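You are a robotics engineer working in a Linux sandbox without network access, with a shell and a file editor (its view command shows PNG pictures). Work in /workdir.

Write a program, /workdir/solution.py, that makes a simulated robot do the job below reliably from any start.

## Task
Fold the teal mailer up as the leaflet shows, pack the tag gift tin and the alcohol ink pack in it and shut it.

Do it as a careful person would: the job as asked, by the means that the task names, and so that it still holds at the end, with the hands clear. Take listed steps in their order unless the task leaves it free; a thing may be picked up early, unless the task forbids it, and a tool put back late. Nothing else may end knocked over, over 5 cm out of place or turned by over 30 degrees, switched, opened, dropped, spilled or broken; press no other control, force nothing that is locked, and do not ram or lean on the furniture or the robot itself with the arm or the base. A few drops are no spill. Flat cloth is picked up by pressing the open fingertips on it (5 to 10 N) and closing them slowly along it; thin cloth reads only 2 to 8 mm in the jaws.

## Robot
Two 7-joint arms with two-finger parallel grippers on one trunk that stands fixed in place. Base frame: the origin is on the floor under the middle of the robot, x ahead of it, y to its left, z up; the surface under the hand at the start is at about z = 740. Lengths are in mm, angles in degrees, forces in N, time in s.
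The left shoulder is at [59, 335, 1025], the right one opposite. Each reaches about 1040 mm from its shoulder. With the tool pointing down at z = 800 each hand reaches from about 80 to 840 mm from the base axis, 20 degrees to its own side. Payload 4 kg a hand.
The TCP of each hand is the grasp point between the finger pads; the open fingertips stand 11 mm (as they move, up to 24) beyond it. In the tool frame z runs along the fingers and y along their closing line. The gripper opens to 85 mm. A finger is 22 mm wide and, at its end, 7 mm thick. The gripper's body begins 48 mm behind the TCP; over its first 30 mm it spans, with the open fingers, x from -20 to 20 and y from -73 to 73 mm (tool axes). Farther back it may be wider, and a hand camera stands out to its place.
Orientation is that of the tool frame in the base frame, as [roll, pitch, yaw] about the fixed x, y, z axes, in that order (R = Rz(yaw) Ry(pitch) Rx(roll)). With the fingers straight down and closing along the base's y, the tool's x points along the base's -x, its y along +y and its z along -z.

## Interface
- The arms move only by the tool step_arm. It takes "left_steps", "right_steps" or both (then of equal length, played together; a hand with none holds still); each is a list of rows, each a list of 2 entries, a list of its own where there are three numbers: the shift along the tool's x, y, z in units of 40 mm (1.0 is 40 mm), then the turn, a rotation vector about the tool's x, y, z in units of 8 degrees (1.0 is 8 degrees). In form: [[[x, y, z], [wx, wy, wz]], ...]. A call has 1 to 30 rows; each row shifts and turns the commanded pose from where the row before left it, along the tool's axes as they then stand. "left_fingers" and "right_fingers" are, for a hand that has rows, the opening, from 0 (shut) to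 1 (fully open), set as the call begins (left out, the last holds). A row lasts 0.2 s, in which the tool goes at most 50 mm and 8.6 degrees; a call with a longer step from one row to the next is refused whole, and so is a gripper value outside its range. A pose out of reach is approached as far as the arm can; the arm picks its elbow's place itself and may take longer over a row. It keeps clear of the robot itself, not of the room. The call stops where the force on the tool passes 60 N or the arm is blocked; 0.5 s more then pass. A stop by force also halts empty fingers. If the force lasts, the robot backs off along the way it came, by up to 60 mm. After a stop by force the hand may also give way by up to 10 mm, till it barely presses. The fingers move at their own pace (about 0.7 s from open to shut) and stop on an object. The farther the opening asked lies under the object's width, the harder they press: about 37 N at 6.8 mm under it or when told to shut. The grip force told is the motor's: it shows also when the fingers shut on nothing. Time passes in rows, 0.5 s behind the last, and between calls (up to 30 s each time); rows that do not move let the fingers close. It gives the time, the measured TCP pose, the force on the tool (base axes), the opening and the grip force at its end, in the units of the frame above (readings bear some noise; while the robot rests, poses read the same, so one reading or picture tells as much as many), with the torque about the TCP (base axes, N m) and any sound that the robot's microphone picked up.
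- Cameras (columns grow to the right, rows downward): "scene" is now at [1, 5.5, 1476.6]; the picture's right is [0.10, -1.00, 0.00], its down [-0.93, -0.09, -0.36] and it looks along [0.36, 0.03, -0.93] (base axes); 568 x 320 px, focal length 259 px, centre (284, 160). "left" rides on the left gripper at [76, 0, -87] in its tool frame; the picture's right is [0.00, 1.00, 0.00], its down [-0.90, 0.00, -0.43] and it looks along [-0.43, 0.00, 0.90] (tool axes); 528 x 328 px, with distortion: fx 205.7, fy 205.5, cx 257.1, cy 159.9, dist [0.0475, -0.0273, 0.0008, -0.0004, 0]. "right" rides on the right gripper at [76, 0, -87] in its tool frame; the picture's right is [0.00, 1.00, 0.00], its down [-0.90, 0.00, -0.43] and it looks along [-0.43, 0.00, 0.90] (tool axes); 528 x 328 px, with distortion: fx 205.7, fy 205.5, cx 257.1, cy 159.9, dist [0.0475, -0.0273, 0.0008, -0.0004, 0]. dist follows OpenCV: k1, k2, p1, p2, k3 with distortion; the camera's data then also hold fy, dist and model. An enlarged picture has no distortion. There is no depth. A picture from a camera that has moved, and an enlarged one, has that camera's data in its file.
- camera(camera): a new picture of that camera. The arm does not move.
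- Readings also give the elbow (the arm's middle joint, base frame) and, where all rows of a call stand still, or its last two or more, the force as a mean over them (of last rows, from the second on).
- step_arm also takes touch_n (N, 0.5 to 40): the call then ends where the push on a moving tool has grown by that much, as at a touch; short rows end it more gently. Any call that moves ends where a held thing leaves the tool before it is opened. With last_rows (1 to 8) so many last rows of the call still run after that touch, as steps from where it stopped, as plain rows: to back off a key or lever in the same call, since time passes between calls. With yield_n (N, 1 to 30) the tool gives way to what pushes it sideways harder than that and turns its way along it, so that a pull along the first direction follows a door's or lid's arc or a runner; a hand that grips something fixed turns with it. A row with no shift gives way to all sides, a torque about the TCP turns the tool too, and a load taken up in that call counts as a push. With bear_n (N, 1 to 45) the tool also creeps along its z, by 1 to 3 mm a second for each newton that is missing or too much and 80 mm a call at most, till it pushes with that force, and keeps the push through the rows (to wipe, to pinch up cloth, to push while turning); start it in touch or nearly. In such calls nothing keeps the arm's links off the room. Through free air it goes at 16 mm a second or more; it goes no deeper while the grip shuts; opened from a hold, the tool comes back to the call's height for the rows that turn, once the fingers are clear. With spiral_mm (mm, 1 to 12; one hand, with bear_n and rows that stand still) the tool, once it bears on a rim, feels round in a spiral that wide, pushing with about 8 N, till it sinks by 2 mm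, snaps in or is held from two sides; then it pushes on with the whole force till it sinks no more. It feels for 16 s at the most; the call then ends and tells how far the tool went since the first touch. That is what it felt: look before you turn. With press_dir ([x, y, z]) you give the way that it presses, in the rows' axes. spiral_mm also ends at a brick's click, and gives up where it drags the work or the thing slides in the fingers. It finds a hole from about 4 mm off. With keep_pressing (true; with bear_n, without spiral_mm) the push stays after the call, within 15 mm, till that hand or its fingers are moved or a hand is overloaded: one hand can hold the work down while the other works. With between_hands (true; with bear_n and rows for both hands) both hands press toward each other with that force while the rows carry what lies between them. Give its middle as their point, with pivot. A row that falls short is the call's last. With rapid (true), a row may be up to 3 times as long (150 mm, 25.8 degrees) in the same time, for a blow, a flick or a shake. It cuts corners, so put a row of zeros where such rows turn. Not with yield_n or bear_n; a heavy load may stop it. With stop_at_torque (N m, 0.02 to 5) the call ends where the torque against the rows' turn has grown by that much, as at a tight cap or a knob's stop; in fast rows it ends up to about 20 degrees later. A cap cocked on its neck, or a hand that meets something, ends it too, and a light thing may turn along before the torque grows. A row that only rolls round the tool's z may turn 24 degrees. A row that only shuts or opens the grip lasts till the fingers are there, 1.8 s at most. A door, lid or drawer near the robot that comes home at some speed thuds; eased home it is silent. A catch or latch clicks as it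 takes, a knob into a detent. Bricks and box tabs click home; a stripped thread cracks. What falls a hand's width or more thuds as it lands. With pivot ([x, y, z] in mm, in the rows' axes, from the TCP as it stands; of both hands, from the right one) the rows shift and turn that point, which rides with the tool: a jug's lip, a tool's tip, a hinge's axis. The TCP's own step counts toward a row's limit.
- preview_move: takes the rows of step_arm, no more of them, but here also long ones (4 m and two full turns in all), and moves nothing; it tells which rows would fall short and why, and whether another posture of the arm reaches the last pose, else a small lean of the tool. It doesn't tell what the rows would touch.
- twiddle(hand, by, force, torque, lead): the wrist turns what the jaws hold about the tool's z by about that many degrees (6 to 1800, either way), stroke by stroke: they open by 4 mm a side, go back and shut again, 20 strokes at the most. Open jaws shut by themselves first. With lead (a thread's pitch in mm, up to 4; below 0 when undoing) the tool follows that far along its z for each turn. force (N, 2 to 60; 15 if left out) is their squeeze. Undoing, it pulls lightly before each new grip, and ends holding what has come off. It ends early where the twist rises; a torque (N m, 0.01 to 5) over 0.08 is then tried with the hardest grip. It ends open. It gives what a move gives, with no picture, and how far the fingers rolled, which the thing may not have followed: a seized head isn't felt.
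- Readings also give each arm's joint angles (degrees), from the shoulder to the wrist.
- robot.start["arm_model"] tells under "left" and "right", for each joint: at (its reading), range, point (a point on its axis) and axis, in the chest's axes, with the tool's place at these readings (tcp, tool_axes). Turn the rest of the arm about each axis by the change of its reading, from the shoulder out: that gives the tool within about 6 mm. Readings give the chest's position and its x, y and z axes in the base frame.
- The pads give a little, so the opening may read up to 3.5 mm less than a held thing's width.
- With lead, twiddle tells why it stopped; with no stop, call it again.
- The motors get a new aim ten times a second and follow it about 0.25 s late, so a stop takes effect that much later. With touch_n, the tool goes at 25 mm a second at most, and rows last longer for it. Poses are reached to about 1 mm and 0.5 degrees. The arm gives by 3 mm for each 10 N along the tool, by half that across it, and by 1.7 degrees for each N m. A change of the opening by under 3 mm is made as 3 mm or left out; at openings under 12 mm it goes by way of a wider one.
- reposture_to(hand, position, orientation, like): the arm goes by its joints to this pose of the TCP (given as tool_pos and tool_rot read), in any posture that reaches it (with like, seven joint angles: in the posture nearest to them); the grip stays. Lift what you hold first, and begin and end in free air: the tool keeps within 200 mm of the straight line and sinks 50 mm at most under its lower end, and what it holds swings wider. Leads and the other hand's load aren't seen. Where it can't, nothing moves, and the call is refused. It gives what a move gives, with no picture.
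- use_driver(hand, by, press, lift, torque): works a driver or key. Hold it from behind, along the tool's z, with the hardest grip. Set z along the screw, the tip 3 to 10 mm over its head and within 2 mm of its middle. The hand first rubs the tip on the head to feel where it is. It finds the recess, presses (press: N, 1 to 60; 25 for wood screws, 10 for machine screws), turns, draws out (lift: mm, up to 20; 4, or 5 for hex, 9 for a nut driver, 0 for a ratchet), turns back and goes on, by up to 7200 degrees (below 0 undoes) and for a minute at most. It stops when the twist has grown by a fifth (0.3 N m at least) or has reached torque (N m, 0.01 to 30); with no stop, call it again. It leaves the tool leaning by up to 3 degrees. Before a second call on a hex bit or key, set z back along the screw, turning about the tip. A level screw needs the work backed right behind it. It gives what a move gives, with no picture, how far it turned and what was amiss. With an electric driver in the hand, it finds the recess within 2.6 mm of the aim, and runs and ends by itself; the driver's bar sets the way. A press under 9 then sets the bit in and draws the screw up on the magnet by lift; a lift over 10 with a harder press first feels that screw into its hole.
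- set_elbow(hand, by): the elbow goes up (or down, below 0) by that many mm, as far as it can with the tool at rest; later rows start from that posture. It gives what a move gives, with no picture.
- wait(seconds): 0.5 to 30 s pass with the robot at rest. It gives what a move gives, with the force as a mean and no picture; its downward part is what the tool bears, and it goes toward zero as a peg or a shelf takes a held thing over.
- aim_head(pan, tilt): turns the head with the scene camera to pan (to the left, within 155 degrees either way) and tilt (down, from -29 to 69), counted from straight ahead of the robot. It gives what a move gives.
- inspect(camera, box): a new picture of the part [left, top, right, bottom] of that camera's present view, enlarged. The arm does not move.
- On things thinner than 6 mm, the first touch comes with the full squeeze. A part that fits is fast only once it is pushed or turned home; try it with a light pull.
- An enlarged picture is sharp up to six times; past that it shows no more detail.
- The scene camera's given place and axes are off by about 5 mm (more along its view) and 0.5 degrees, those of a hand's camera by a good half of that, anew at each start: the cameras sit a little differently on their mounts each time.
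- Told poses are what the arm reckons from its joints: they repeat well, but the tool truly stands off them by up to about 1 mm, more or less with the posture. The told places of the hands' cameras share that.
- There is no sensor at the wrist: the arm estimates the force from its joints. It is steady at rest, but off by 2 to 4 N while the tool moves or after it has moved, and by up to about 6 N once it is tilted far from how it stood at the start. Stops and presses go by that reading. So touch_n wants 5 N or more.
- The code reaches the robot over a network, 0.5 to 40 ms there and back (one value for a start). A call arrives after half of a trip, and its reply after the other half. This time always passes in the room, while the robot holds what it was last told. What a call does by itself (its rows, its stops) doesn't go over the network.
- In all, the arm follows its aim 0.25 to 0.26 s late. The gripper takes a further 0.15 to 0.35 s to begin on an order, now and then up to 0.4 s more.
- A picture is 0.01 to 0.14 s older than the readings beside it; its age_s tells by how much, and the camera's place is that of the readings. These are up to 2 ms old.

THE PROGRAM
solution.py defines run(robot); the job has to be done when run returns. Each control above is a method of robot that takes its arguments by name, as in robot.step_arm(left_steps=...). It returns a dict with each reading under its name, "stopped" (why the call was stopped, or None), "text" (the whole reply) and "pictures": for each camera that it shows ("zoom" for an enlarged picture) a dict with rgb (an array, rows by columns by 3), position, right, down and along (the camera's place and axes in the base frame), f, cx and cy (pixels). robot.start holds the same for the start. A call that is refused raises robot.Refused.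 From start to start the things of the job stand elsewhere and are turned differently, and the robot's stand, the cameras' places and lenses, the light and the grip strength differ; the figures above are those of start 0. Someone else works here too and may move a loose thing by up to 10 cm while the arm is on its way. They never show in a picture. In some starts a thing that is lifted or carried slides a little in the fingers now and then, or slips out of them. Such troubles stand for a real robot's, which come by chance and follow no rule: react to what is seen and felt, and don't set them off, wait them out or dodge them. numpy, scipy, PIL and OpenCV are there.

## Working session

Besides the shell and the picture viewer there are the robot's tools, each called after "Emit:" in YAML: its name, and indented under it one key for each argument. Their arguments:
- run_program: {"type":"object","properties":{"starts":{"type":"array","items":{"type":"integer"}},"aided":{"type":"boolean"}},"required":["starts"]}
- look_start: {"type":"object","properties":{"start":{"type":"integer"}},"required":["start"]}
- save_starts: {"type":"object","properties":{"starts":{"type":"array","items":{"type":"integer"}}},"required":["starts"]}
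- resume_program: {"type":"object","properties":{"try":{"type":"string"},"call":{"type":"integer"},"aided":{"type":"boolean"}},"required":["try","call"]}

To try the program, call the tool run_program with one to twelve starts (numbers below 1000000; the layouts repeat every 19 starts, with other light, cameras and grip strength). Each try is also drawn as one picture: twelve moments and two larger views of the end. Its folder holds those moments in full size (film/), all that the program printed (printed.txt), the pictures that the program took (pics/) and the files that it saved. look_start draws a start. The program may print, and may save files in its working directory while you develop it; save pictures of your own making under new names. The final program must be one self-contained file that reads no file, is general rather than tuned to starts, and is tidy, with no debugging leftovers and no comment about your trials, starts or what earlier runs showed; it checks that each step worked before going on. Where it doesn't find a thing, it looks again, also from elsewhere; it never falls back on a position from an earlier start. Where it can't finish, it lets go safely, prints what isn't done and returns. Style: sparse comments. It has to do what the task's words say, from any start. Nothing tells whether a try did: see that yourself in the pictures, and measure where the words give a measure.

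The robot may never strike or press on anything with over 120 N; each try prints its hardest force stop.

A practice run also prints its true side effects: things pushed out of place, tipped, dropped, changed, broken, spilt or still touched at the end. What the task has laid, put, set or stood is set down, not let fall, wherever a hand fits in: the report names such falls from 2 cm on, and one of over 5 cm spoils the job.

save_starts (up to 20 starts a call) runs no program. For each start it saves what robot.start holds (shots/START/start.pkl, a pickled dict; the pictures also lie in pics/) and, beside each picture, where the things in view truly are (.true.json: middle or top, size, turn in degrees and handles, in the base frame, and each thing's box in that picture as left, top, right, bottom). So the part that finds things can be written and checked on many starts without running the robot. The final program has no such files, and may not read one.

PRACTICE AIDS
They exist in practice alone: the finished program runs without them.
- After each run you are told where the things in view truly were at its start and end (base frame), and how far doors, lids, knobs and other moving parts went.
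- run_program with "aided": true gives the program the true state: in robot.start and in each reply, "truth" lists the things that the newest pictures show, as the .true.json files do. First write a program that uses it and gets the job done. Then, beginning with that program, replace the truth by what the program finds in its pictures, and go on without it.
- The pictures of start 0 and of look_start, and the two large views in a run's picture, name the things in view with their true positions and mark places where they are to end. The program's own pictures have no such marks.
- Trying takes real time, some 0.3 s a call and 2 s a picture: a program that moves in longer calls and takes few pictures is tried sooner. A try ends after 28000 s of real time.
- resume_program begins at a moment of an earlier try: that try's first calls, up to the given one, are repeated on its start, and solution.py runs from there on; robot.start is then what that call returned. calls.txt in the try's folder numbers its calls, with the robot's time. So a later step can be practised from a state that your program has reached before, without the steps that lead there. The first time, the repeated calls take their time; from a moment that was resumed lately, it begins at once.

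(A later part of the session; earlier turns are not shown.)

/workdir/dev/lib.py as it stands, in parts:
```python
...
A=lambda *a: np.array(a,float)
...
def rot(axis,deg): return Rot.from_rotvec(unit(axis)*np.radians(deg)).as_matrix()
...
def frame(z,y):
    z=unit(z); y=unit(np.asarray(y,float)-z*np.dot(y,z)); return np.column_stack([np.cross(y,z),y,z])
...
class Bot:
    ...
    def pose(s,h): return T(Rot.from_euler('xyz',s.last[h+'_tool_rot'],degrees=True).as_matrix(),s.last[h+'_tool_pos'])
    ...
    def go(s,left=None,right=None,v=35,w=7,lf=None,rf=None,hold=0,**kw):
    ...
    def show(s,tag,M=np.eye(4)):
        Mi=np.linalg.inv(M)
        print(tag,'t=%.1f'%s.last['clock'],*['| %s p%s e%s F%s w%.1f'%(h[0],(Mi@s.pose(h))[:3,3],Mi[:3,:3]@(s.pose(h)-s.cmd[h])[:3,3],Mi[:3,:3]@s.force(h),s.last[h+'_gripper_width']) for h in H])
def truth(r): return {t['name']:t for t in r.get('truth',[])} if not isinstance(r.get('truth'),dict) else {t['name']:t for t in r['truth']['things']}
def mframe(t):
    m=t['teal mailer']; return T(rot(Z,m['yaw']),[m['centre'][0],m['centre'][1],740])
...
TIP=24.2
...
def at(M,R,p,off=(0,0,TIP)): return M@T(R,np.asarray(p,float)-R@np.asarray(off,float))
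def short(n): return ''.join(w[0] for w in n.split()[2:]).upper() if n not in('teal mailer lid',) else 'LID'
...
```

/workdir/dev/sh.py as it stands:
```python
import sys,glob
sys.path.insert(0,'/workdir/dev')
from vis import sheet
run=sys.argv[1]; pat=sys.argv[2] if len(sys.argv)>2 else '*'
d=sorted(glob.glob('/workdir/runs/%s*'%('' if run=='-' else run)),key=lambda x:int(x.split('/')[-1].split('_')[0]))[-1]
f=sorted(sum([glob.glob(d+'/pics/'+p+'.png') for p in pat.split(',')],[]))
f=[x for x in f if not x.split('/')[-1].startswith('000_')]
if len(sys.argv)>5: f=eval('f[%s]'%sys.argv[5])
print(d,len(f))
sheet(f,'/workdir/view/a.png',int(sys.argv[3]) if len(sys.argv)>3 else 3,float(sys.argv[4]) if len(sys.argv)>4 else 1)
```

Emit:
run_program:
  starts: [5]
  aided: true

```text
start 5: the program ran to its end; ended at 91 s after 50 calls; force stops 0; side effects: order mailer is still touched; picture: runs/004_start5/film.png
truly, at the start (base frame, mm): teal mailer middle [501.0, 32.0, 741.0], turned -93.0 degrees; tag gift tin middle [541.0, 350.0, 748.0], turned -101.0 degrees; teal mailer inside top [505.0, 32.0, 743.0], turned -93.0 degrees; alcohol ink pack middle [487.0, -311.0, 754.0], turned -136.0 degrees; teal mailer right inner wall middle [490.0, -171.0, 741.0], turned to 0.0 degrees (shut 90.0, open 0.0); teal mailer right wall top middle [492.0, -133.0, 741.0], turned to 0.0 degrees (shut 90.0, open 0.0); teal mailer right outer wall middle [494.0, -96.0, 741.0], turned to -0.0 degrees (shut 90.0, open 0.0); teal mailer right back ear middle [584.0, -87.0, 741.0], turned to 0.0 degrees (shut 90.0, open 0.0); teal mailer left wall top middle [510.0, 198.0, 741.0], turned to 0.0 degrees (shut 90.0, open 0.0); teal mailer left outer wall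 middle [508.0, 160.0, 741.0], turned to -0.0 degrees (shut 90.0, open 0.0); teal mailer left inner wall middle [512.0, 235.0, 741.0], turned to 0.0 degrees (shut 90.0, open 0.0); teal mailer right front ear middle [405.0, -78.0, 741.0], turned to -0.0 degrees (shut 90.0, open 0.0); teal mailer left front ear middle [418.0, 152.0, 741.0], turned to -0.0 degrees (shut 90.0, open 0.0); teal mailer left back ear middle [597.0, 142.0, 741.0], turned to 0.0 degrees (shut 90.0, open 0.0); teal mailer right lid wing middle [675.0, -85.0, 741.0], turned to 0.0 degrees (shut 90.0, open 0.0); teal mailer back wall middle [592.0, 27.0, 741.0], turned to -0.0 degrees (shut 90.0, open 0.0)
truly, at the end (base frame, mm): teal mailer middle [502.0, 32.0, 741.0], turned -93.0 degrees; tag gift tin middle [541.0, 350.0, 748.0], turned -101.0 degrees; teal mailer inside top [506.0, 32.0, 743.0], turned -93.0 degrees; alcohol ink pack middle [487.0, -311.0, 754.0], turned -136.0 degrees; teal mailer left outer wall middle [508.0, 160.0, 741.0], turned to 0.0 degrees (shut 90.0, open 0.0); teal mailer front wall middle [412.0, 36.0, 742.0], turned to 1.1 degrees (shut 90.0, open 0.0); teal mailer left back ear middle [597.0, 143.0, 741.0], turned to 0.0 degrees (shut 90.0, open 0.0); teal mailer right front ear middle [407.0, -79.0, 742.0], turned to -0.0 degrees (shut 90.0, open 0.0); teal mailer back wall middle [593.0, 28.0, 741.0], turned to 0.0 degrees (shut 90.0, open 0.0); teal mailer left wall top middle [510.0, 198.0, 742.0], turned to -0.0 degrees (shut 90.0, open 0.0); teal mailer left front ear middle [418.0, 151.0, 742.0], turned to -0.0 degrees (shut 90.0, open 0.0); teal mailer left inner wall middle [512.0, 235.0, 742.0], turned to -0.0 degrees (shut 90.0, open 0.0); teal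 mailer right outer wall middle [496.0, -96.0, 741.0], turned to -0.0 degrees (shut 90.0, open 0.0); teal mailer left lid wing middle [687.0, 131.0, 741.0], turned to 0.0 degrees (shut 90.0, open 0.0); teal mailer right wall top middle [495.0, -134.0, 741.0], turned to -0.0 degrees (shut 90.0, open 0.0); teal mailer lid middle [683.0, 24.0, 742.0], turned to -0.0 degrees (shut 90.0, open 0.0)
truly, parts that move: teal mailer right inner wall turns from 90 (shut) to 0 (open) degrees: 0 at the start, 0 to 0 on the way, -0 at the end; teal mailer right wall top turns from 90 (shut) to 0 (open) degrees: 0 at the start, 0 to 0 on the way, -0 at the end; teal mailer right outer wall turns from 90 (shut) to 0 (open) degrees: -0 at the start, -0 to -0 on the way, -0 at the end; teal mailer right back ear turns from 90 (shut) to 0 (open) degrees: 0 at the start, 0 to 0 on the way, 0 at the end; teal mailer left wall top turns from 90 (shut) to 0 (open) degrees: 0 at the start, 0 to 0 on the way, -0 at the end; teal mailer left outer wall turns from 90 (shut) to 0 (open) degrees: -0 at the start, -0 to -0 on the way, 0 at the end; teal mailer left inner wall turns from 90 (shut) to 0 (open) degrees: 0 at the start, 0 to 0 on the way, -0 at the end; teal mailer right front ear turns from 90 (shut) to 0 (open) degrees: -0 at the start, -0 to -0 on the way, -0 at the end
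=0 RWT=0 M[-0.1  1.   1. ] yaw-93 tilt0
push60 t=19.7 | l p[-59.6  10.7  26.1] e[0.6 0.7 3.7] F[-0.8  0.5  9. ] w0.0 | r p[ 45.  -96.5  72.2] e[ 0.  -0.3 -1. ] F[-0.4 -2.1 -1.4] w0.0
   >> push60 BW=0 FW=1 LBE=0 LFE=0 LIW=0 LLW=0 LOW=0 LWT=0 LID=0 RFE=0 ROW=0 RWT=0 M[-0.1  1.   1. ] yaw-93 tilt0
   >> free60 BW=0 FW=1 LBE=0 LFE=0 LIW=0 LLW=0 LOW=0 LWT=0 LID=0 RFE=0 ROW=0 RWT=0 M[-0.1  1.   1. ] yaw-93 tilt0
push90 t=23.9 | l p[-59.6  10.7  26.1] e[0.6 0.7 3.7] F[-0.8  0.6  9. ] w0.0 | r p[ 45.3 -68.5  79.1] e[ 0.3  0.4 -1.5] F[-2.1 -2.   0. ] w0.0
   >> push90 BW=0 FW=1 LBE=0 LFE=0 LIW=0 LLW=0 LOW=0 LWT=0 LID=0 RFE=0 ROW=0 RWT=0 M[-0.1  1.   1. ] yaw-93 tilt0
   >> free90 BW=0 FW=1 LBE=0 LFE=0 LIW=0 LLW=0 LOW=0 LWT=0 LID=0 RFE=0 ROW=0 RWT=0 M[-0.1  1.   1. ] yaw-93 tilt0
push105 t=29.2 | l p[-59.6  10.7  26.1] e[0.6 0.7 3.7] F[-0.8  0.6  9. ] w0.0 | r p[ 45.8 -54.5  76.4] e[ 0.8  0.1 -2.3] F[-1.3 -0.8 -0.3] w0.0
   >> push105 BW=0 FW=1 LBE=0 LFE=0 LIW=0 LLW=0 LOW=0 LWT=0 RBE=0 RFE=0 ROW=0 RWT=0 M[-0.1  1.   1. ] yaw-93 tilt0
   >> free105 BW=0 FW=1 LBE=0 LFE=0 LIW=0 LLW=0 LOW=0 LWT=0 LID=0 RFE=0 ROW=0 RWT=0 M[-0.1  1.   1. ] yaw-93 tilt0
push120 t=34.4 | l p[-59.6  10.7  26.1] e[0.6 0.7 3.7] F[-0.8  0.6  9. ] w0.0 | r p[ 45.4 -42.   70.9] e[ 0.4 -0.8 -2.3] F[-2.5 -1.   0.4] w0.0
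   >> push120 BW=0 FW=1 LBE=0 LFE=0 LIW=0 LOW=0 LWT=0 RBE=0 RFE=0 RIW=0 ROW=0 RWT=0 M[-0.1  1.   1. ] yaw-93 tilt0
   >> free120 BW=0 FW=1 LBE=0 LFE=0 LIW=0 LLW=0 LOW=0 LWT=0 LID=0 RFE=0 ROW=0 RWT=0 M[-0.1  1.   1. ] yaw-93 tilt0
push135 t=40.4 | l p[-59.5  10.7  26.2] e[0.7 0.7 3.8] F[-0.6  0.6  9. ] w0.0 | r p[ 45.5 -30.5  61.5] e[ 0.5 -0.9 -3. ] F[-0.9 -2.8  0.4] w0.0
   >> push135 BW=0 FW=1 LBE=0 LFE=0 LIW=0 LOW=0 LWT=0 RBE=0 RFE=0 RIW=0 ROW=0 RWT=0 M[-0.1  1.   1. ] yaw-93 tilt0
   >> free135 BW=0 FW=1 LBE=0 LFE=0 LIW=0 LLW=0 LOW=0 LWT=0 LID=0 RFE=0 ROW=0 RWT=0 M[-0.1  1.   1. ] yaw-93 tilt0
push150 t=47.1 | l p[-59.5  10.7  26.2] e[0.7 0.7 3.8] F[-0.6  0.8  8.9] w0.0 | r p[ 45.6 -21.9  50.1] e[ 0.6 -1.4 -3. ] F[-0.6 -0.1 -1.8] w0.0
   >> push150 BW=0 FW=1 LBE=0 LFE=0 LIW=0 LOW=0 LWT=0 RBE=0 RFE=0 RIW=0 ROW=0 RWT=0 M[-0.1  1.   1. ] yaw-93 tilt0
   >> free150 BW=0 FW=1 LBE=0 LFE=0 LIW=0 LLW=0 LOW=0 LWT=0 LID=0 RFE=0 ROW=0 RWT=0 M[-0.1  1.   1. ] yaw-93 tilt0
   >> 10s BW=0 FW=1 LBE=0 LFE=0 LIW=0 LLW=0 LOW=0 LWT=0 LID=0 RFE=0 ROW=0 RWT=0 M[-0.1  1.   1. ] yaw-93 tilt0
   >> 40s BW=0 FW=1 LBE=0 LFE=0 LIW=0 LLW=0 LOW=0 LWT=0 LID=0 RFE=0 ROW=0 RWT=0 M[-0.1  1.   1. ] yaw-93 tilt0
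```

```bash
cd /workdir; cat runs/004*/printed.txt | grep -v '^push[0-9]' | cut -c1-200 | head -40; python3 dev/sh.py 004 '*zoom' 4 0.75 ':12'
```

```text
ripper_width: 0.0
right_grip_force: 35.5
right_joint angles: [28.9, 43.6, -28.0, 107.0, 31.9, 37.2, 100.7]
right_elbow: [315.2, -196.0, 1331.2]
left joints allow a turn about the tool's z of: [60.0, -360.0]
right joints allow a turn about the tool's z of: [360.0, -100.0]
chest position: [-0.2, -0.0, 1024.9]
chest axes: [[1.0, 0.0, 0.0], [0.0, 1.0, 0.0], [0.0, 0.0, 1.0]]
head pan, tilt: [2.2, 57.0]
press t=4.7 | l p[-60.1  10.1  26.3] e[0.1 0.1 3.9] F[-1.9 -0.7  9.6] w0.0 | r p[  45.5 -144.5   34.3] e[0.5 0.5 0.1] F[-1.4 -0.1 -2.3] w0.0
table t=6.2 | l p[-60.   10.1  26.3] e[0.2 0.1 3.9] F[-1.8 -0.8  9.5] w0.0 | r p[  45.4 -145.2   24.3] e[ 0.4 -0.2  2.1] F[-0.5 -1.4  4.8] w0.0
0.09999999999995524
near t=7.3 | l p[-60.   10.1  26.3] e[0.2 0.1 3.9] F[-1.7 -0.8  9.6] w0.0 | r p[  45.6 -139.5   24.4] e[ 0.6  0.5 -0.3] F[-2.5 -0.8  0.4] w0.0
push t=8.2 | l p[-60.   10.1  26.3] e[0.2 0.1 3.9] F[-1.7 -0.7  9.6] w0.0 | r p[  45.2 -136.8   24.3] e[ 0.2  0.2 -0.4] F[-3.5 -1.4 -0.8] w0.0
push t=9.1 | l p[-60.   10.2  26.3] e[0.2 0.2 3.9] F[-1.7 -0.6  9.6] w0.0 | r p[  45.1 -136.    24.4] e[ 0.1 -0.  -0.3] F[-3.2 -2.3 -1. ] w0.0
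push t=10.0 | l p[-59.9  10.6  26.3] e[0.3 0.6 3.9] F[-1.3 -0.1  9.4] w0.0 | r p[  45.6 -135.5   24.6] e[ 0.6 -0.5 -0.1] F[-2.7 -3.2 -1.2] w0.0
   >> pushed BW=0 FW=0 LBE=0 LFE=0 LIW=0 LLW=0 LOW=0 LWT=0 LID=0 RFE=0 ROW=0 RWT=0 M[-0.1  1.   1. ] yaw-93 tilt0
lift5 t=11.2 | l p[-59.7  10.6  26.1] e[0.5 0.6 3.7] F[-0.9  0.4  9. ] w0.0 | r p[  45.4 -134.6   30.3] e[ 0.4  0.1 -0.3] F[-1.2 -1.  -0.8] w0.0
   >> lift5 BW=0 FW=1 LBE=0 LFE=0 LIW=0 LLW=0 LOW=0 LWT=0 LID=0 RFE=0 ROW=0 RWT=0 M[-0.1  1.   1. ] yaw-93 tilt0
lift10 t=12.3 | l p[-59.7  10.6  26.1] e[0.5 0.6 3.7] F[-0.8  0.6  9. ] w0.0 | r p[  45.6 -134.    36.1] e[ 0.6 -0.  -0.3] F[-0.5 -2.  -1.9] w0.0
   >> lift10 BW=0 FW=1 LBE=0 LFE=0 LIW=0 LLW=0 LOW=0 LWT=0 LID=0 RFE=0 ROW=0 RWT=0 M[-0.1  1.   1. ] yaw-93 tilt0
lift20 t=14.0 | l p[-59.7  10.6  26.1] e[0.5 0.6 3.7] F[-1.3  0.3  9.3] w0.0 | r p[  44.7 -131.1   47.6] e[-0.3 -0.2 -0.2] F[-0.8 -0.4 -2. ] w0.0
   >> lift20 BW=0 FW=1 LBE=0 LFE=0 LIW=0 LLW=0 LOW=0 LWT=0 LID=0 RFE=0 ROW=0 RWT=0 M[-0.1  1.   1. ] yaw-93 tilt0
lift30 t=15.5 | l p[-59.7  10.6  26.1] e[0.5 0.6 3.7] F[-0.9  0.5  9.1] w0.0 | r p[  45.3 -125.5   58.3] e[ 0.3  0.5 -0.1] F[-1.2  0.  -1.2] w0.0
   >> lift30 BW=0 FW=1 LBE=0 LFE=0 LIW=0 LLW=0 LOW=0 LWT=0 LID=0 RFE=0 ROW=0 RWT=0 M[-0.1  1.   1. ] yaw-93 tilt0
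lift45 t=17.4 | l p[-59.6  10.6  26.1] e[0.6 0.6 3.7] F[-0.9  0.7  9. ] w0.0 | r p[  45.4 -114.7   72. ] e[ 0.4  0.5 -0.4] F[ 0.2 -1.3 -3.3] w0.0
   >> lift45 BW=0 FW=1 LBE=0 LFE=0 LIW=0 LLW=0 LOW=0 LWT=0 LID=0 RFE=0 ROW=0 RWT=0 M[-0.1  1.   1. ] yaw-93 tilt0
   >> under BW=0 FW=1 LBE=0 LFE=0 LIW=0 LLW=0 LOW=0 LWT=0 LID=0 RFE=0 ROW=0 RWT=0 M[-0.1  1.   1. ] yaw-93 tilt0
   >> push60 BW=0 FW=1 LBE=0 LFE=0 LIW=0 LLW=0 LOW=0 LWT=0 LID=0 RFE=0 ROW=0 RWT=0 M[-0.1  1.   1. ] yaw-93 tilt0
   >> free60 BW=0 FW=1 LBE=0 LFE=0 LIW=0 LLW=0 LOW=0 LWT=0 LID=0 RFE=0 ROW=0 RWT=0 M[-0.1  1.   1. ] yaw-93 tilt0
   >> push90 BW=0 FW=1 LBE=0 LFE=0 LIW=0 LLW=0 LOW=0 LWT=0 LID=0 RFE=0 ROW=0 RWT=0 M[-0.1  1.   1. ] yaw-93 tilt0
   >> free90 BW=0 FW=1 LBE=0 LFE=0 LIW=0 LLW=0 LOW=0 LWT=0 LID=0 RFE=0 ROW=0 RWT=0 M[-0.1  1.   1. ] yaw-93 tilt0
   >> push105 BW=0 FW=1 LBE=0 LFE=0 LIW=0 LLW=0 LOW=0 LWT=0 RBE=0 RFE=0 ROW=0 RWT=0 M[-0.1  1.   1. ] yaw-93 tilt0
   >> free105 BW=0 FW=1 LBE=0 LFE=0 LIW=0 LLW=0 LOW=0 LWT=0 LID=0 RFE=0 ROW=0 RWT=0 M[-0.1  1.   1. ] yaw-93 tilt0
   >> push120 BW=0 FW=1 LBE=0 LFE=0 LIW=0 LOW=0 LWT=0 RBE=0 RFE=0 RIW=0 ROW=0 RWT=0 M[-0.1  1.   1. ] yaw-93 tilt0
   >> free120 BW=0 FW=1 LBE=0 LFE=0 LIW=0 LLW=0 LOW=0 LWT=0 LID=0 RFE=0 ROW=0 RWT=0 M[-0.1  1.   1. ] yaw-93 tilt0
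   >> push135 BW=0 FW=1 LBE=0 LFE=0 LIW=0 LOW=0 LWT=0 RBE=0 RFE=0 RIW=0 ROW=0 RWT=0 M[-0.1  1.   1. ] yaw-93 tilt0
   >> free135 BW=0 FW=1 LBE=0 LFE=0 LIW=0 LLW=0 LOW=0 LWT=0 LID=0 RFE=0 ROW=0 RWT=0 M[-0.1  1.   1. ] yaw-93 tilt0
   >> push150 BW=0 FW=1 LBE=0 LFE=0 LIW=0 LOW=0 LWT=0 RBE=0 RFE=0 RIW=0 ROW=0 RWT=0 M[-0.1  1.   1. ] yaw-93 tilt0
   >> free150 BW=0 FW=1 LBE=0 LFE=0 LIW=0 LLW=0 LOW=0 LWT=0 LID=0 RFE=0 ROW=0 RWT=0 M[-0.1  1.   1. ] yaw-93 tilt0
/workdir/runs/004_start5 12
```

View /workdir/view/a.png

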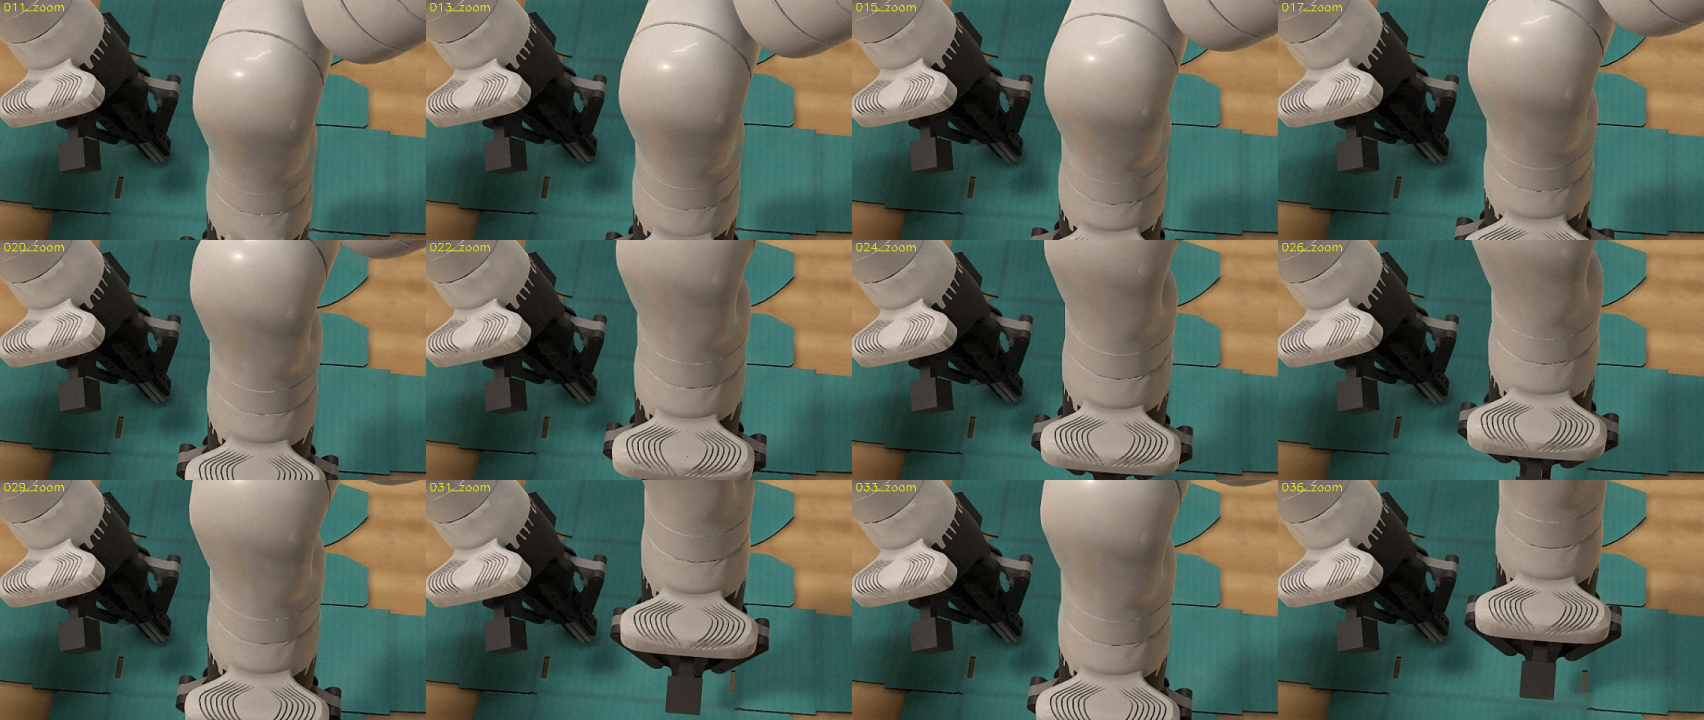

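```bash
cd /workdir; cat >> dev/lib.py <<'EOF'
import builtins
_log=open('log.txt','w')
def print(*a,**k): builtins.print(*a,file=_log,flush=True)
def angles(b,cam,tag,M):
    t=truth(b.r.camera(camera=cam))
    s=' '.join('%s=%d'%(short(n),x['now']) for n,x in sorted(t.items()) if 'now' in x and abs(x['now'])>0)
    if 'teal mailer' in t:
        m=t['teal mailer']; s+=' M%s yaw%d tilt%d'%((np.linalg.inv(M)@[*m['centre'],1])[:3],m['yaw'],m['tilt'])
    print('   >>',tag,s); return t
EOF
sed -i 's/if .now. in x)$/if "now" in x and abs(x["now"])>0)/' dev/lib.py
cat > dev/e2.py <<'EOF'
def run(robot):
    b=Bot(robot); t=truth(robot.start); M=mframe(t)
    D=frame(-Z,-X)   # camera toward front (-v)
    RL=rot(X,-20)@D
    b.go(left=at(M,RL,[0,35,120]),right=at(M,D,[100,-180,120]),lf=85,rf=0)
    b.go(left=at(M,RL,[0,35,12],(0,0,11)),right=at(M,D,[30,-150,20]))
    b.go(left=at(M,RL,[0,35,-2.5],(0,0,11)),v=4,hold=1); b.show('press',M)
    robot.camera(camera='left')
    for tilt,push,h in ((0,2,0.3),(0,4,0.3),(0,4,-1),(-10,4,0.3),(10,4,0.3),(25,4,0.3)):
        R=rot(X,tilt)@D
        off=(-11,0,TIP)
        lo=h+max(0,-22*np.sin(np.radians(tilt)) if tilt<0 else 0)*0+(22*np.sin(np.radians(tilt)) if tilt>0 else 0)*0
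        print('== tilt',tilt,'push',push,'h',h, R[:,2])
        b.go(right=at(M,R,[30,-135,10],off),v=10)
        b.go(right=at(M,R,[30,-130,h],off),v=4,hold=1); b.show('near',M)
        b.go(right=at(M,R,[30,-124.5+push,h],off),v=2,hold=1); b.show('push',M)
        r=68-push
        for a in (4,12):
            c,s=np.cos(np.radians(a)),np.sin(np.radians(a))
            b.go(right=at(M,R,[30,-56.5-r*c,h+r*s],off),v=2,hold=1); b.show('lift%d'%a,M); angles(b,'left','lift%d'%a,M)
        b.go(right=at(M,R,[30,-140,20],off),v=10,hold=1); angles(b,'left','free',M)
EOF
cat dev/lib.py dev/e2.py > solution.py
```

```text
(no output)
```

Emit:
run_program:
  starts: [5]
  aided: true

```text
start 5: the program ran to its end; ended at 55 s after 58 calls; force stops 0; side effects: order mailer is still touched; picture: runs/005_start5/film.png
truly, at the start (base frame, mm): teal mailer middle [501.0, 32.0, 741.0], turned -93.0 degrees; tag gift tin middle [541.0, 350.0, 748.0], turned -101.0 degrees; teal mailer inside top [505.0, 32.0, 743.0], turned -93.0 degrees; alcohol ink pack middle [487.0, -311.0, 754.0], turned -136.0 degrees; teal mailer right inner wall middle [490.0, -171.0, 741.0], turned to 0.0 degrees (shut 90.0, open 0.0); teal mailer right wall top middle [492.0, -133.0, 741.0], turned to 0.0 degrees (shut 90.0, open 0.0); teal mailer right outer wall middle [494.0, -96.0, 741.0], turned to -0.0 degrees (shut 90.0, open 0.0); teal mailer right back ear middle [584.0, -87.0, 741.0], turned to 0.0 degrees (shut 90.0, open 0.0); teal mailer left wall top middle [510.0, 198.0, 741.0], turned to 0.0 degrees (shut 90.0, open 0.0); teal mailer left outer wall middle [508.0, 160.0, 741.0], turned to -0.0 degrees (shut 90.0, open 0.0); teal mailer left inner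 wall middle [512.0, 235.0, 741.0], turned to 0.0 degrees (shut 90.0, open 0.0); teal mailer right front ear middle [405.0, -78.0, 741.0], turned to -0.0 degrees (shut 90.0, open 0.0); teal mailer left front ear middle [418.0, 152.0, 741.0], turned to -0.0 degrees (shut 90.0, open 0.0); teal mailer left back ear middle [597.0, 142.0, 741.0], turned to 0.0 degrees (shut 90.0, open 0.0); teal mailer right lid wing middle [675.0, -85.0, 741.0], turned to 0.0 degrees (shut 90.0, open 0.0); teal mailer back wall middle [592.0, 27.0, 741.0], turned to -0.0 degrees (shut 90.0, open 0.0)
truly, at the end (base frame, mm): teal mailer middle [504.0, 31.0, 741.0], turned -93.0 degrees; tag gift tin middle [541.0, 350.0, 748.0], turned -101.0 degrees; teal mailer inside top [508.0, 31.0, 743.0], turned -93.0 degrees; alcohol ink pack middle [487.0, -311.0, 754.0], turned -136.0 degrees; teal mailer back wall middle [595.0, 27.0, 741.0], turned to 0.0 degrees (shut 90.0, open 0.0); teal mailer front wall middle [413.0, 35.0, 742.0], turned to 0.3 degrees (shut 90.0, open 0.0); teal mailer right front ear middle [409.0, -80.0, 742.0], turned to -0.0 degrees (shut 90.0, open 0.0); teal mailer right back ear middle [588.0, -88.0, 742.0], turned to 0.0 degrees (shut 90.0, open 0.0); teal mailer left back ear middle [599.0, 142.0, 742.0], turned to 0.0 degrees (shut 90.0, open 0.0); teal mailer right outer wall middle [498.0, -97.0, 742.0], turned to 0.0 degrees (shut 90.0, open 0.0); teal mailer left outer wall middle [510.0, 159.0, 742.0], turned to 0.0 degrees (shut 90.0, open 0.0); teal mailer lid middle [684.0, 23.0, 742.0], turned to -0.0 degrees (shut 90.0, open 0.0); teal mailer left front ear middle [419.0, 150.0, 742.0], turned to -0.0 degrees (shut 90.0, open 0.0); teal mailer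 right wall top middle [496.0, -134.0, 742.0], turned to -0.0 degrees (shut 90.0, open 0.0); teal mailer left wall top middle [511.0, 197.0, 742.0], turned to -0.0 degrees (shut 90.0, open 0.0); teal mailer right lid wing middle [679.0, -84.0, 742.0], turned to 0.0 degrees (shut 90.0, open 0.0)
truly, parts that move: teal mailer right inner wall turns from 90 (shut) to 0 (open) degrees: 0 at the start, 0 to 0 on the way, 0 at the end; teal mailer right wall top turns from 90 (shut) to 0 (open) degrees: 0 at the start, 0 to 0 on the way, -0 at the end; teal mailer right outer wall turns from 90 (shut) to 0 (open) degrees: -0 at the start, -0 to -0 on the way, 0 at the end; teal mailer right back ear turns from 90 (shut) to 0 (open) degrees: 0 at the start, 0 to 0 on the way, 0 at the end; teal mailer left wall top turns from 90 (shut) to 0 (open) degrees: 0 at the start, 0 to 0 on the way, -0 at the end; teal mailer left outer wall turns from 90 (shut) to 0 (open) degrees: -0 at the start, -0 to -0 on the way, 0 at the end; teal mailer left inner wall turns from 90 (shut) to 0 (open) degrees: 0 at the start, 0 to 0 on the way, 0 at the end; teal mailer right front ear turns from 90 (shut) to 0 (open) degrees: -0 at the start, -0 to -0 on the way, -0 at the end
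```

```bash
cd /workdir; cat runs/005*/log.txt | cut -c1-200 | sed 's/l p\[[^]]*\]/l/; s/ w[0-9.]*//g' | head -60; python3 dev/sh.py 005 '*left' 4 0.75 ':12'
```

```text
press t=5.0 | l e[ 0.3 -0.6  8.7] F[-3.1 -6.4 17.8] | r p[  30.3 -150.    44.4] e[ 0.3 -0.   0.2] F[-1.7 -0.9 -2.1]
== tilt 0 push 2 h 0.3 [ 0.  0. -1.]
near t=7.2 | l e[ 0.4 -0.5  8.7] F[-2.9 -6.2 17.6] | r p[  30.  -141.1   24.5] e[ 0.  -0.1  0. ] F[-1.1 -1.7 -0.4]
push t=8.7 | l e[0.8 0.4 8.6] F[-1.6 -4.7 17. ] | r p[  30.5 -135.3   25.3] e[ 0.5 -1.8  0.8] F[-1.5 -4.3 -0.9]
lift4 t=10.0 | l e[0.8 0.6 8.6] F[-1.5 -4.6 16.8] | r p[  30.  -135.    29.1] e[ 0.  -1.7 -0. ] F[ 0.2 -3.1 -0.7]
   >> lift4 FW=1 M[-0.1  1.   1. ] yaw-93 tilt0
lift12 t=11.8 | l e[0.8 0.6 8.6] F[-1.5 -4.6 16.9] | r p[  30.2 -131.6   38.7] e[0.2 0.5 0.5] F[-2.  -0.8 -0.9]
   >> lift12 FW=1 M[-0.1  1.   1. ] yaw-93 tilt0
   >> free FW=1 M[-0.1  1.   1. ] yaw-93 tilt0
== tilt 0 push 4 h 0.3 [ 0.  0. -1.]
near t=15.1 | l e[0.9 0.6 8.6] F[-1.4 -4.4 16.8] | r p[  30.2 -140.2   24.9] e[0.2 0.8 0.4] F[ 0.1 -2.1 -0.7]
push t=16.8 | l e[1.  1.4 8.7] F[-0.5 -2.2 15.9] | r p[  30.1 -134.    24.4] e[ 0.1 -2.5 -0.1] F[ 0.1 -3.7 -0.5]
lift4 t=18.1 | l e[1.1 1.7 8.7] F[-0.6 -2.  15.6] | r p[  30.1 -133.5   28.3] e[ 0.1 -2.2 -0.7] F[-0.4 -5.2 -2. ]
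   >> lift4 FW=3 M[0.9 2.  2. ] yaw-93 tilt0
lift12 t=19.8 | l e[1.1 1.7 8.7] F[-0.4 -2.  15.7] | r p[  30.5 -129.5   38.4] e[0.5 0.6 0.6] F[-1.2 -1.8 -1.7]
   >> lift12 FW=0 M[0.9 2.  1. ] yaw-93 tilt0
   >> free FW=0 M[0.9 2.  1. ] yaw-93 tilt0
== tilt 0 push 4 h -1 [ 0.  0. -1.]
near t=23.6 | l e[1.1 1.7 8.7] F[-0.5 -2.  15.6] | r p[  29.9 -141.1   24.2] e[-0.1 -0.1  1. ] F[ 0.1 -1.7  3.6]
push t=25.2 | l e[1.1 1.7 8.7] F[-0.4 -1.7 15.5] | r p[  30.  -133.5   24.3] e[ 0.  -2.   1.1] F[-0.9 -4.3  3.2]
lift4 t=26.6 | l e[1.1 1.7 8.7] F[-0.3 -1.5 15.7] | r p[  30.2 -133.3   26. ] e[ 0.2 -2.  -1.7] F[-1.5 -4.8 -0.9]
   >> lift4 FW=2 M[0.8 3.  2. ] yaw-93 tilt0
lift12 t=28.3 | l e[1.2 2.  8.7] F[-0.1 -1.5 15.6] | r p[  30.8 -130.2   37.2] e[ 0.8 -0.1  0.7] F[-0.2  0.2 -1.4]
   >> lift12 FW=0 M[0.8 3.  1. ] yaw-93 tilt0
   >> free FW=0 M[0.8 3.  1. ] yaw-93 tilt0
== tilt -10 push 4 h 0.3 [ 0.  -0.2 -1. ]
near t=31.8 | l e[1.2 2.  8.7] F[-0.  -1.5 15.5] | r p[  30.3 -136.9   26.2] e[ 0.3 -0.3  0.2] F[-2.2 -0.7 -1.2]
push t=33.5 | l e[1.3 2.1 8.6] F[-0.1 -1.5 15.4] | r p[  30.2 -129.4   26. ] e[ 0.2 -2.3 -0. ] F[-2.4 -4.9  1.7]
lift4 t=34.8 | l e[1.3 2.1 8.6] F[-0.1 -1.4 15.4] | r p[  30.3 -129.2   29.8] e[ 0.3 -2.2 -0.7] F[-1.7 -5.  -0.2]
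   >> lift4 FW=3 M[0.8 3.  2. ] yaw-93 tilt0
lift12 t=36.5 | l e[1.3 2.1 8.6] F[-0.1 -1.4 15.5] | r p[  30.5 -125.5   40.3] e[0.5 0.3 1. ] F[-0.9 -0.6  0.1]
   >> lift12 FW=0 M[0.8 3.  1. ] yaw-93 tilt0
   >> free FW=0 M[0.8 3.  1. ] yaw-93 tilt0
== tilt 10 push 4 h 0.3 [ 0.   0.2 -1. ]
near t=40.3 | l e[1.3 2.1 8.6] F[-0.2 -1.2 15.3] | r p[  30.3 -145.9   25.6] e[ 0.3 -0.9  3.4] F[ 0.1 -4.1  7.5]
push t=42.0 | l e[1.3 2.1 8.6] F[-0.  -1.2 15.3] | r p[  29.3 -137.    25.7] e[-0.7 -1.4  3.5] F[-1.1 -4.9  5.3]
lift4 t=43.3 | l e[1.3 2.1 8.6] F[-0.  -1.4 15.5] | r p[  30.5 -135.5   27.8] e[ 0.5 -0.1  1.1] F[-1.3  0.2 -2.2]
   >> lift4 FW=0 M[0.8 3.  1. ] yaw-93 tilt0
lift12 t=45.0 | l e[1.3 2.1 8.6] F[-0.1 -1.5 15.5] | r p[  30.5 -133.9   36.1] e[0.5 0.3 0.6] F[-2.5  0.7  0.4]
   >> lift12 FW=0 M[0.8 3.  1. ] yaw-93 tilt0
   >> free FW=0 M[0.8 3.  1. ] yaw-93 tilt0
== tilt 25 push 4 h 0.3 [ 0.   0.4 -0.9]
near t=48.7 | l e[1.3 2.1 8.6] F[-0.1 -0.9 14.9] | r p[  30.8 -153.5   26.5] e[ 0.8 -3.3  8.9] F[ 1.9 -8.8 19.6]
push t=50.5 | l e[1.3 2.1 8.6] F[-0.1 -0.9 14.8] | r p[  28.7 -146.5   26.4] e[-1.3 -5.8  8.8] F[  2.5 -12.3  18.3]
lift4 t=51.8 | l e[1.3 2.1 8.6] F[-0.1 -1.3 15.3] | r p[  28.1 -142.8   26.6] e[-1.9 -2.3  4.6] F[-0.9 -7.7  8.3]
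   >> lift4 FW=0 M[0.8 3.  1. ] yaw-93 tilt0
lift12 t=53.5 | l e[1.3 2.1 8.6] F[-0.2 -1.5 15.5] | r p[  30.5 -139.4   31.7] e[ 0.5 -0.1  0.8] F[-0.  -1.2 -1.6]
   >> lift12 FW=0 M[0.8 3.  1. ] yaw-93 tilt0
   >> free FW=0 M[0.8 3.  1. ] yaw-93 tilt0
/workdir/runs/005_start5 12
```

```bash
cd /workdir; cat > dev/e2.py <<'EOF'
def run(robot):
    b=Bot(robot); t=truth(robot.start); M=mframe(t)
    D=frame(-Z,-X)   # camera toward front (-v)
    E=frame(-Z,-Y) if False else frame(-Z,Y)
    print('E',E)
    RL=rot(X,-30)@D
    b.go(left=at(M,RL,[0,45,120]),right=at(M,D,[100,-180,120]),lf=85,rf=0)
    b.go(left=at(M,RL,[0,45,14],(0,0,11)))
    b.go(left=at(M,RL,[0,45,-7],(0,0,11)),v=4,hold=1); b.show('press',M)
    E=frame(-Z,-Y)   # camera toward +u
    b.go(right=at(M,E,[30,-160,60]))
    print(b.last['text'][-300:])
    for name,tilt,push,h in (('back',0,5,0.2),('back',8,5,0.2),('pad',-3,5,0.2),('pad',-10,5,0.2)):
        R=rot(X,tilt)@E
        if name=='back': off=A(0,-7,TIP); f=0; hh=h+14*np.sin(np.radians(tilt))
        else: off=A(0,42.5,11); f=85; hh=h
        print('==',name,'tilt',tilt,'push',push,'h',h, R[:,2])
        b.go(right=at(M,R,[30,-140,25],off),v=10,rf=f,hold=2)
        b.go(right=at(M,R,[30,-130,hh+3],off),v=10)
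        b.go(right=at(M,R,[30,-130,hh-1.5],off),v=3,hold=1); b.show('table',M)
        hh=(np.linalg.inv(M)@b.pose('right')@[*off,1])[2]+0.2; print('hh',hh)
        t=angles(b,'left','pre',M); dv=(np.linalg.inv(M)@[*t['teal mailer']['centre'],1])[1] if 'teal mailer' in t else 0
        b.go(right=at(M,R,[30,-125+dv+push,hh],off),v=2,hold=1); b.show('push',M)
        r=68.5-push
        for a in (4,8,14,25):
            c,s=np.cos(np.radians(a)),np.sin(np.radians(a))
            b.go(right=at(M,R,[30,-56.5+dv-r*c,hh+r*s],off),v=3,hold=0); b.show('lift%d'%a,M); angles(b,'left','lift%d'%a,M)
        robot.camera(camera='right')
        b.go(right=at(M,R,[30,-140,30],off),v=10,hold=1); angles(b,'left','free',M)
EOF
cat dev/lib.py dev/e2.py > solution.py
cat > dev/lg <<'EOF'
#!/bin/bash
d=$(ls -d /workdir/runs/* | sort -V | tail -1); [ -n "$1" ] && [ "$1" != "-" ] && d=$(ls -d /workdir/runs/$1*|tail -1)
cat $d/log.txt | cut -c1-220 | sed 's/  */ /g; s/\[ /[/g'; cat $d/printed.txt | tail -15
EOF
chmod +x dev/lg
```

```text
(no output)
```

Emit:
run_program:
  starts: [5]
  aided: true

```text
start 5: the program ran to its end; ended at 56 s after 68 calls; force stops 0; side effects: order mailer is still touched; order mailer back is still touched; picture: runs/006_start5/film.png
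truly, at the start (base frame, mm): teal mailer middle [501.0, 32.0, 741.0], turned -93.0 degrees; tag gift tin middle [541.0, 350.0, 748.0], turned -101.0 degrees; teal mailer inside top [505.0, 32.0, 743.0], turned -93.0 degrees; alcohol ink pack middle [487.0, -311.0, 754.0], turned -136.0 degrees; teal mailer right inner wall middle [490.0, -171.0, 741.0], turned to 0.0 degrees (shut 90.0, open 0.0); teal mailer right wall top middle [492.0, -133.0, 741.0], turned to 0.0 degrees (shut 90.0, open 0.0); teal mailer right outer wall middle [494.0, -96.0, 741.0], turned to -0.0 degrees (shut 90.0, open 0.0); teal mailer right back ear middle [584.0, -87.0, 741.0], turned to 0.0 degrees (shut 90.0, open 0.0); teal mailer left wall top middle [510.0, 198.0, 741.0], turned to 0.0 degrees (shut 90.0, open 0.0); teal mailer left outer wall middle [508.0, 160.0, 741.0], turned to -0.0 degrees (shut 90.0, open 0.0); teal mailer left inner wall middle [512.0, 235.0, 741.0], turned to 0.0 degrees (shut 90.0, open 0.0); teal mailer right front ear middle [405.0, -78.0, 741.0], turned to -0.0 degrees (shut 90.0, open 0.0); teal mailer left front ear middle [418.0, 152.0, 741.0], turned to -0.0 degrees (shut 90.0, open 0.0); teal mailer left back ear middle [597.0, 142.0, 741.0], turned to 0.0 degrees (shut 90.0, open 0.0); teal mailer right lid wing middle [675.0, -85.0, 741.0], turned to 0.0 degrees (shut 90.0, open 0.0); teal mailer back wall middle [592.0, 27.0, 741.0], turned to -0.0 degrees (shut 90.0, open 0.0)
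truly, at the end (base frame, mm): teal mailer middle [502.0, 32.0, 742.0], turned -93.0 degrees; tag gift tin middle [541.0, 350.0, 748.0], turned -101.0 degrees; teal mailer inside top [506.0, 32.0, 743.0], turned -93.0 degrees; alcohol ink pack middle [487.0, -311.0, 754.0], turned -136.0 degrees; teal mailer back wall middle [593.0, 27.0, 741.0], turned to 0.0 degrees (shut 90.0, open 0.0); teal mailer front wall middle [412.0, 36.0, 742.0], turned to 0.0 degrees (shut 90.0, open 0.0); teal mailer right front ear middle [407.0, -79.0, 742.0], turned to 0.0 degrees (shut 90.0, open 0.0); teal mailer left back ear middle [598.0, 142.0, 742.0], turned to 0.0 degrees (shut 90.0, open 0.0); teal mailer right back ear middle [586.0, -88.0, 742.0], turned to 0.1 degrees (shut 90.0, open 0.0); teal mailer lid middle [683.0, 23.0, 742.0], turned to 0.0 degrees (shut 90.0, open 0.0); teal mailer left outer wall middle [509.0, 160.0, 742.0], turned to 0.5 degrees (shut 90.0, open 0.0); teal mailer right outer wall middle [496.0, -96.0, 742.0], turned to 0.4 degrees (shut 90.0, open 0.0); teal mailer left front ear middle [419.0, 151.0, 742.0], turned to 0.0 degrees (shut 90.0, open 0.0); teal mailer left lid wing middle [688.0, 130.0, 742.0], turned to 0.0 degrees (shut 90.0, open 0.0); teal mailer right lid wing middle [677.0, -85.0, 742.0], turned to -0.0 degrees (shut 90.0, open 0.0); teal mailer right wall top middle [494.0, -134.0, 742.0], turned to -0.0 degrees (shut 90.0, open 0.0)
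truly, parts that move: teal mailer right inner wall turns from 90 (shut) to 0 (open) degrees: 0 at the start, 0 to 0 on the way, 0 at the end; teal mailer right wall top turns from 90 (shut) to 0 (open) degrees: 0 at the start, 0 to 0 on the way, -0 at the end; teal mailer right outer wall turns from 90 (shut) to 0 (open) degrees: -0 at the start, -0 to 0.8 on the way, 0.4 at the end; teal mailer right back ear turns from 90 (shut) to 0 (open) degrees: 0 at the start, 0 to 0.1 on the way, 0.1 at the end; teal mailer left wall top turns from 90 (shut) to 0 (open) degrees: 0 at the start, 0 to 0 on the way, -0 at the end; teal mailer left outer wall turns from 90 (shut) to 0 (open) degrees: -0 at the start, -0 to 0.8 on the way, 0.5 at the end; teal mailer left inner wall turns from 90 (shut) to 0 (open) degrees: 0 at the start, 0 to 0 on the way, 0 at the end; teal mailer right front ear turns from 90 (shut) to 0 (open) degrees: -0 at the start, -0 to -0 on the way, 0 at the end
```

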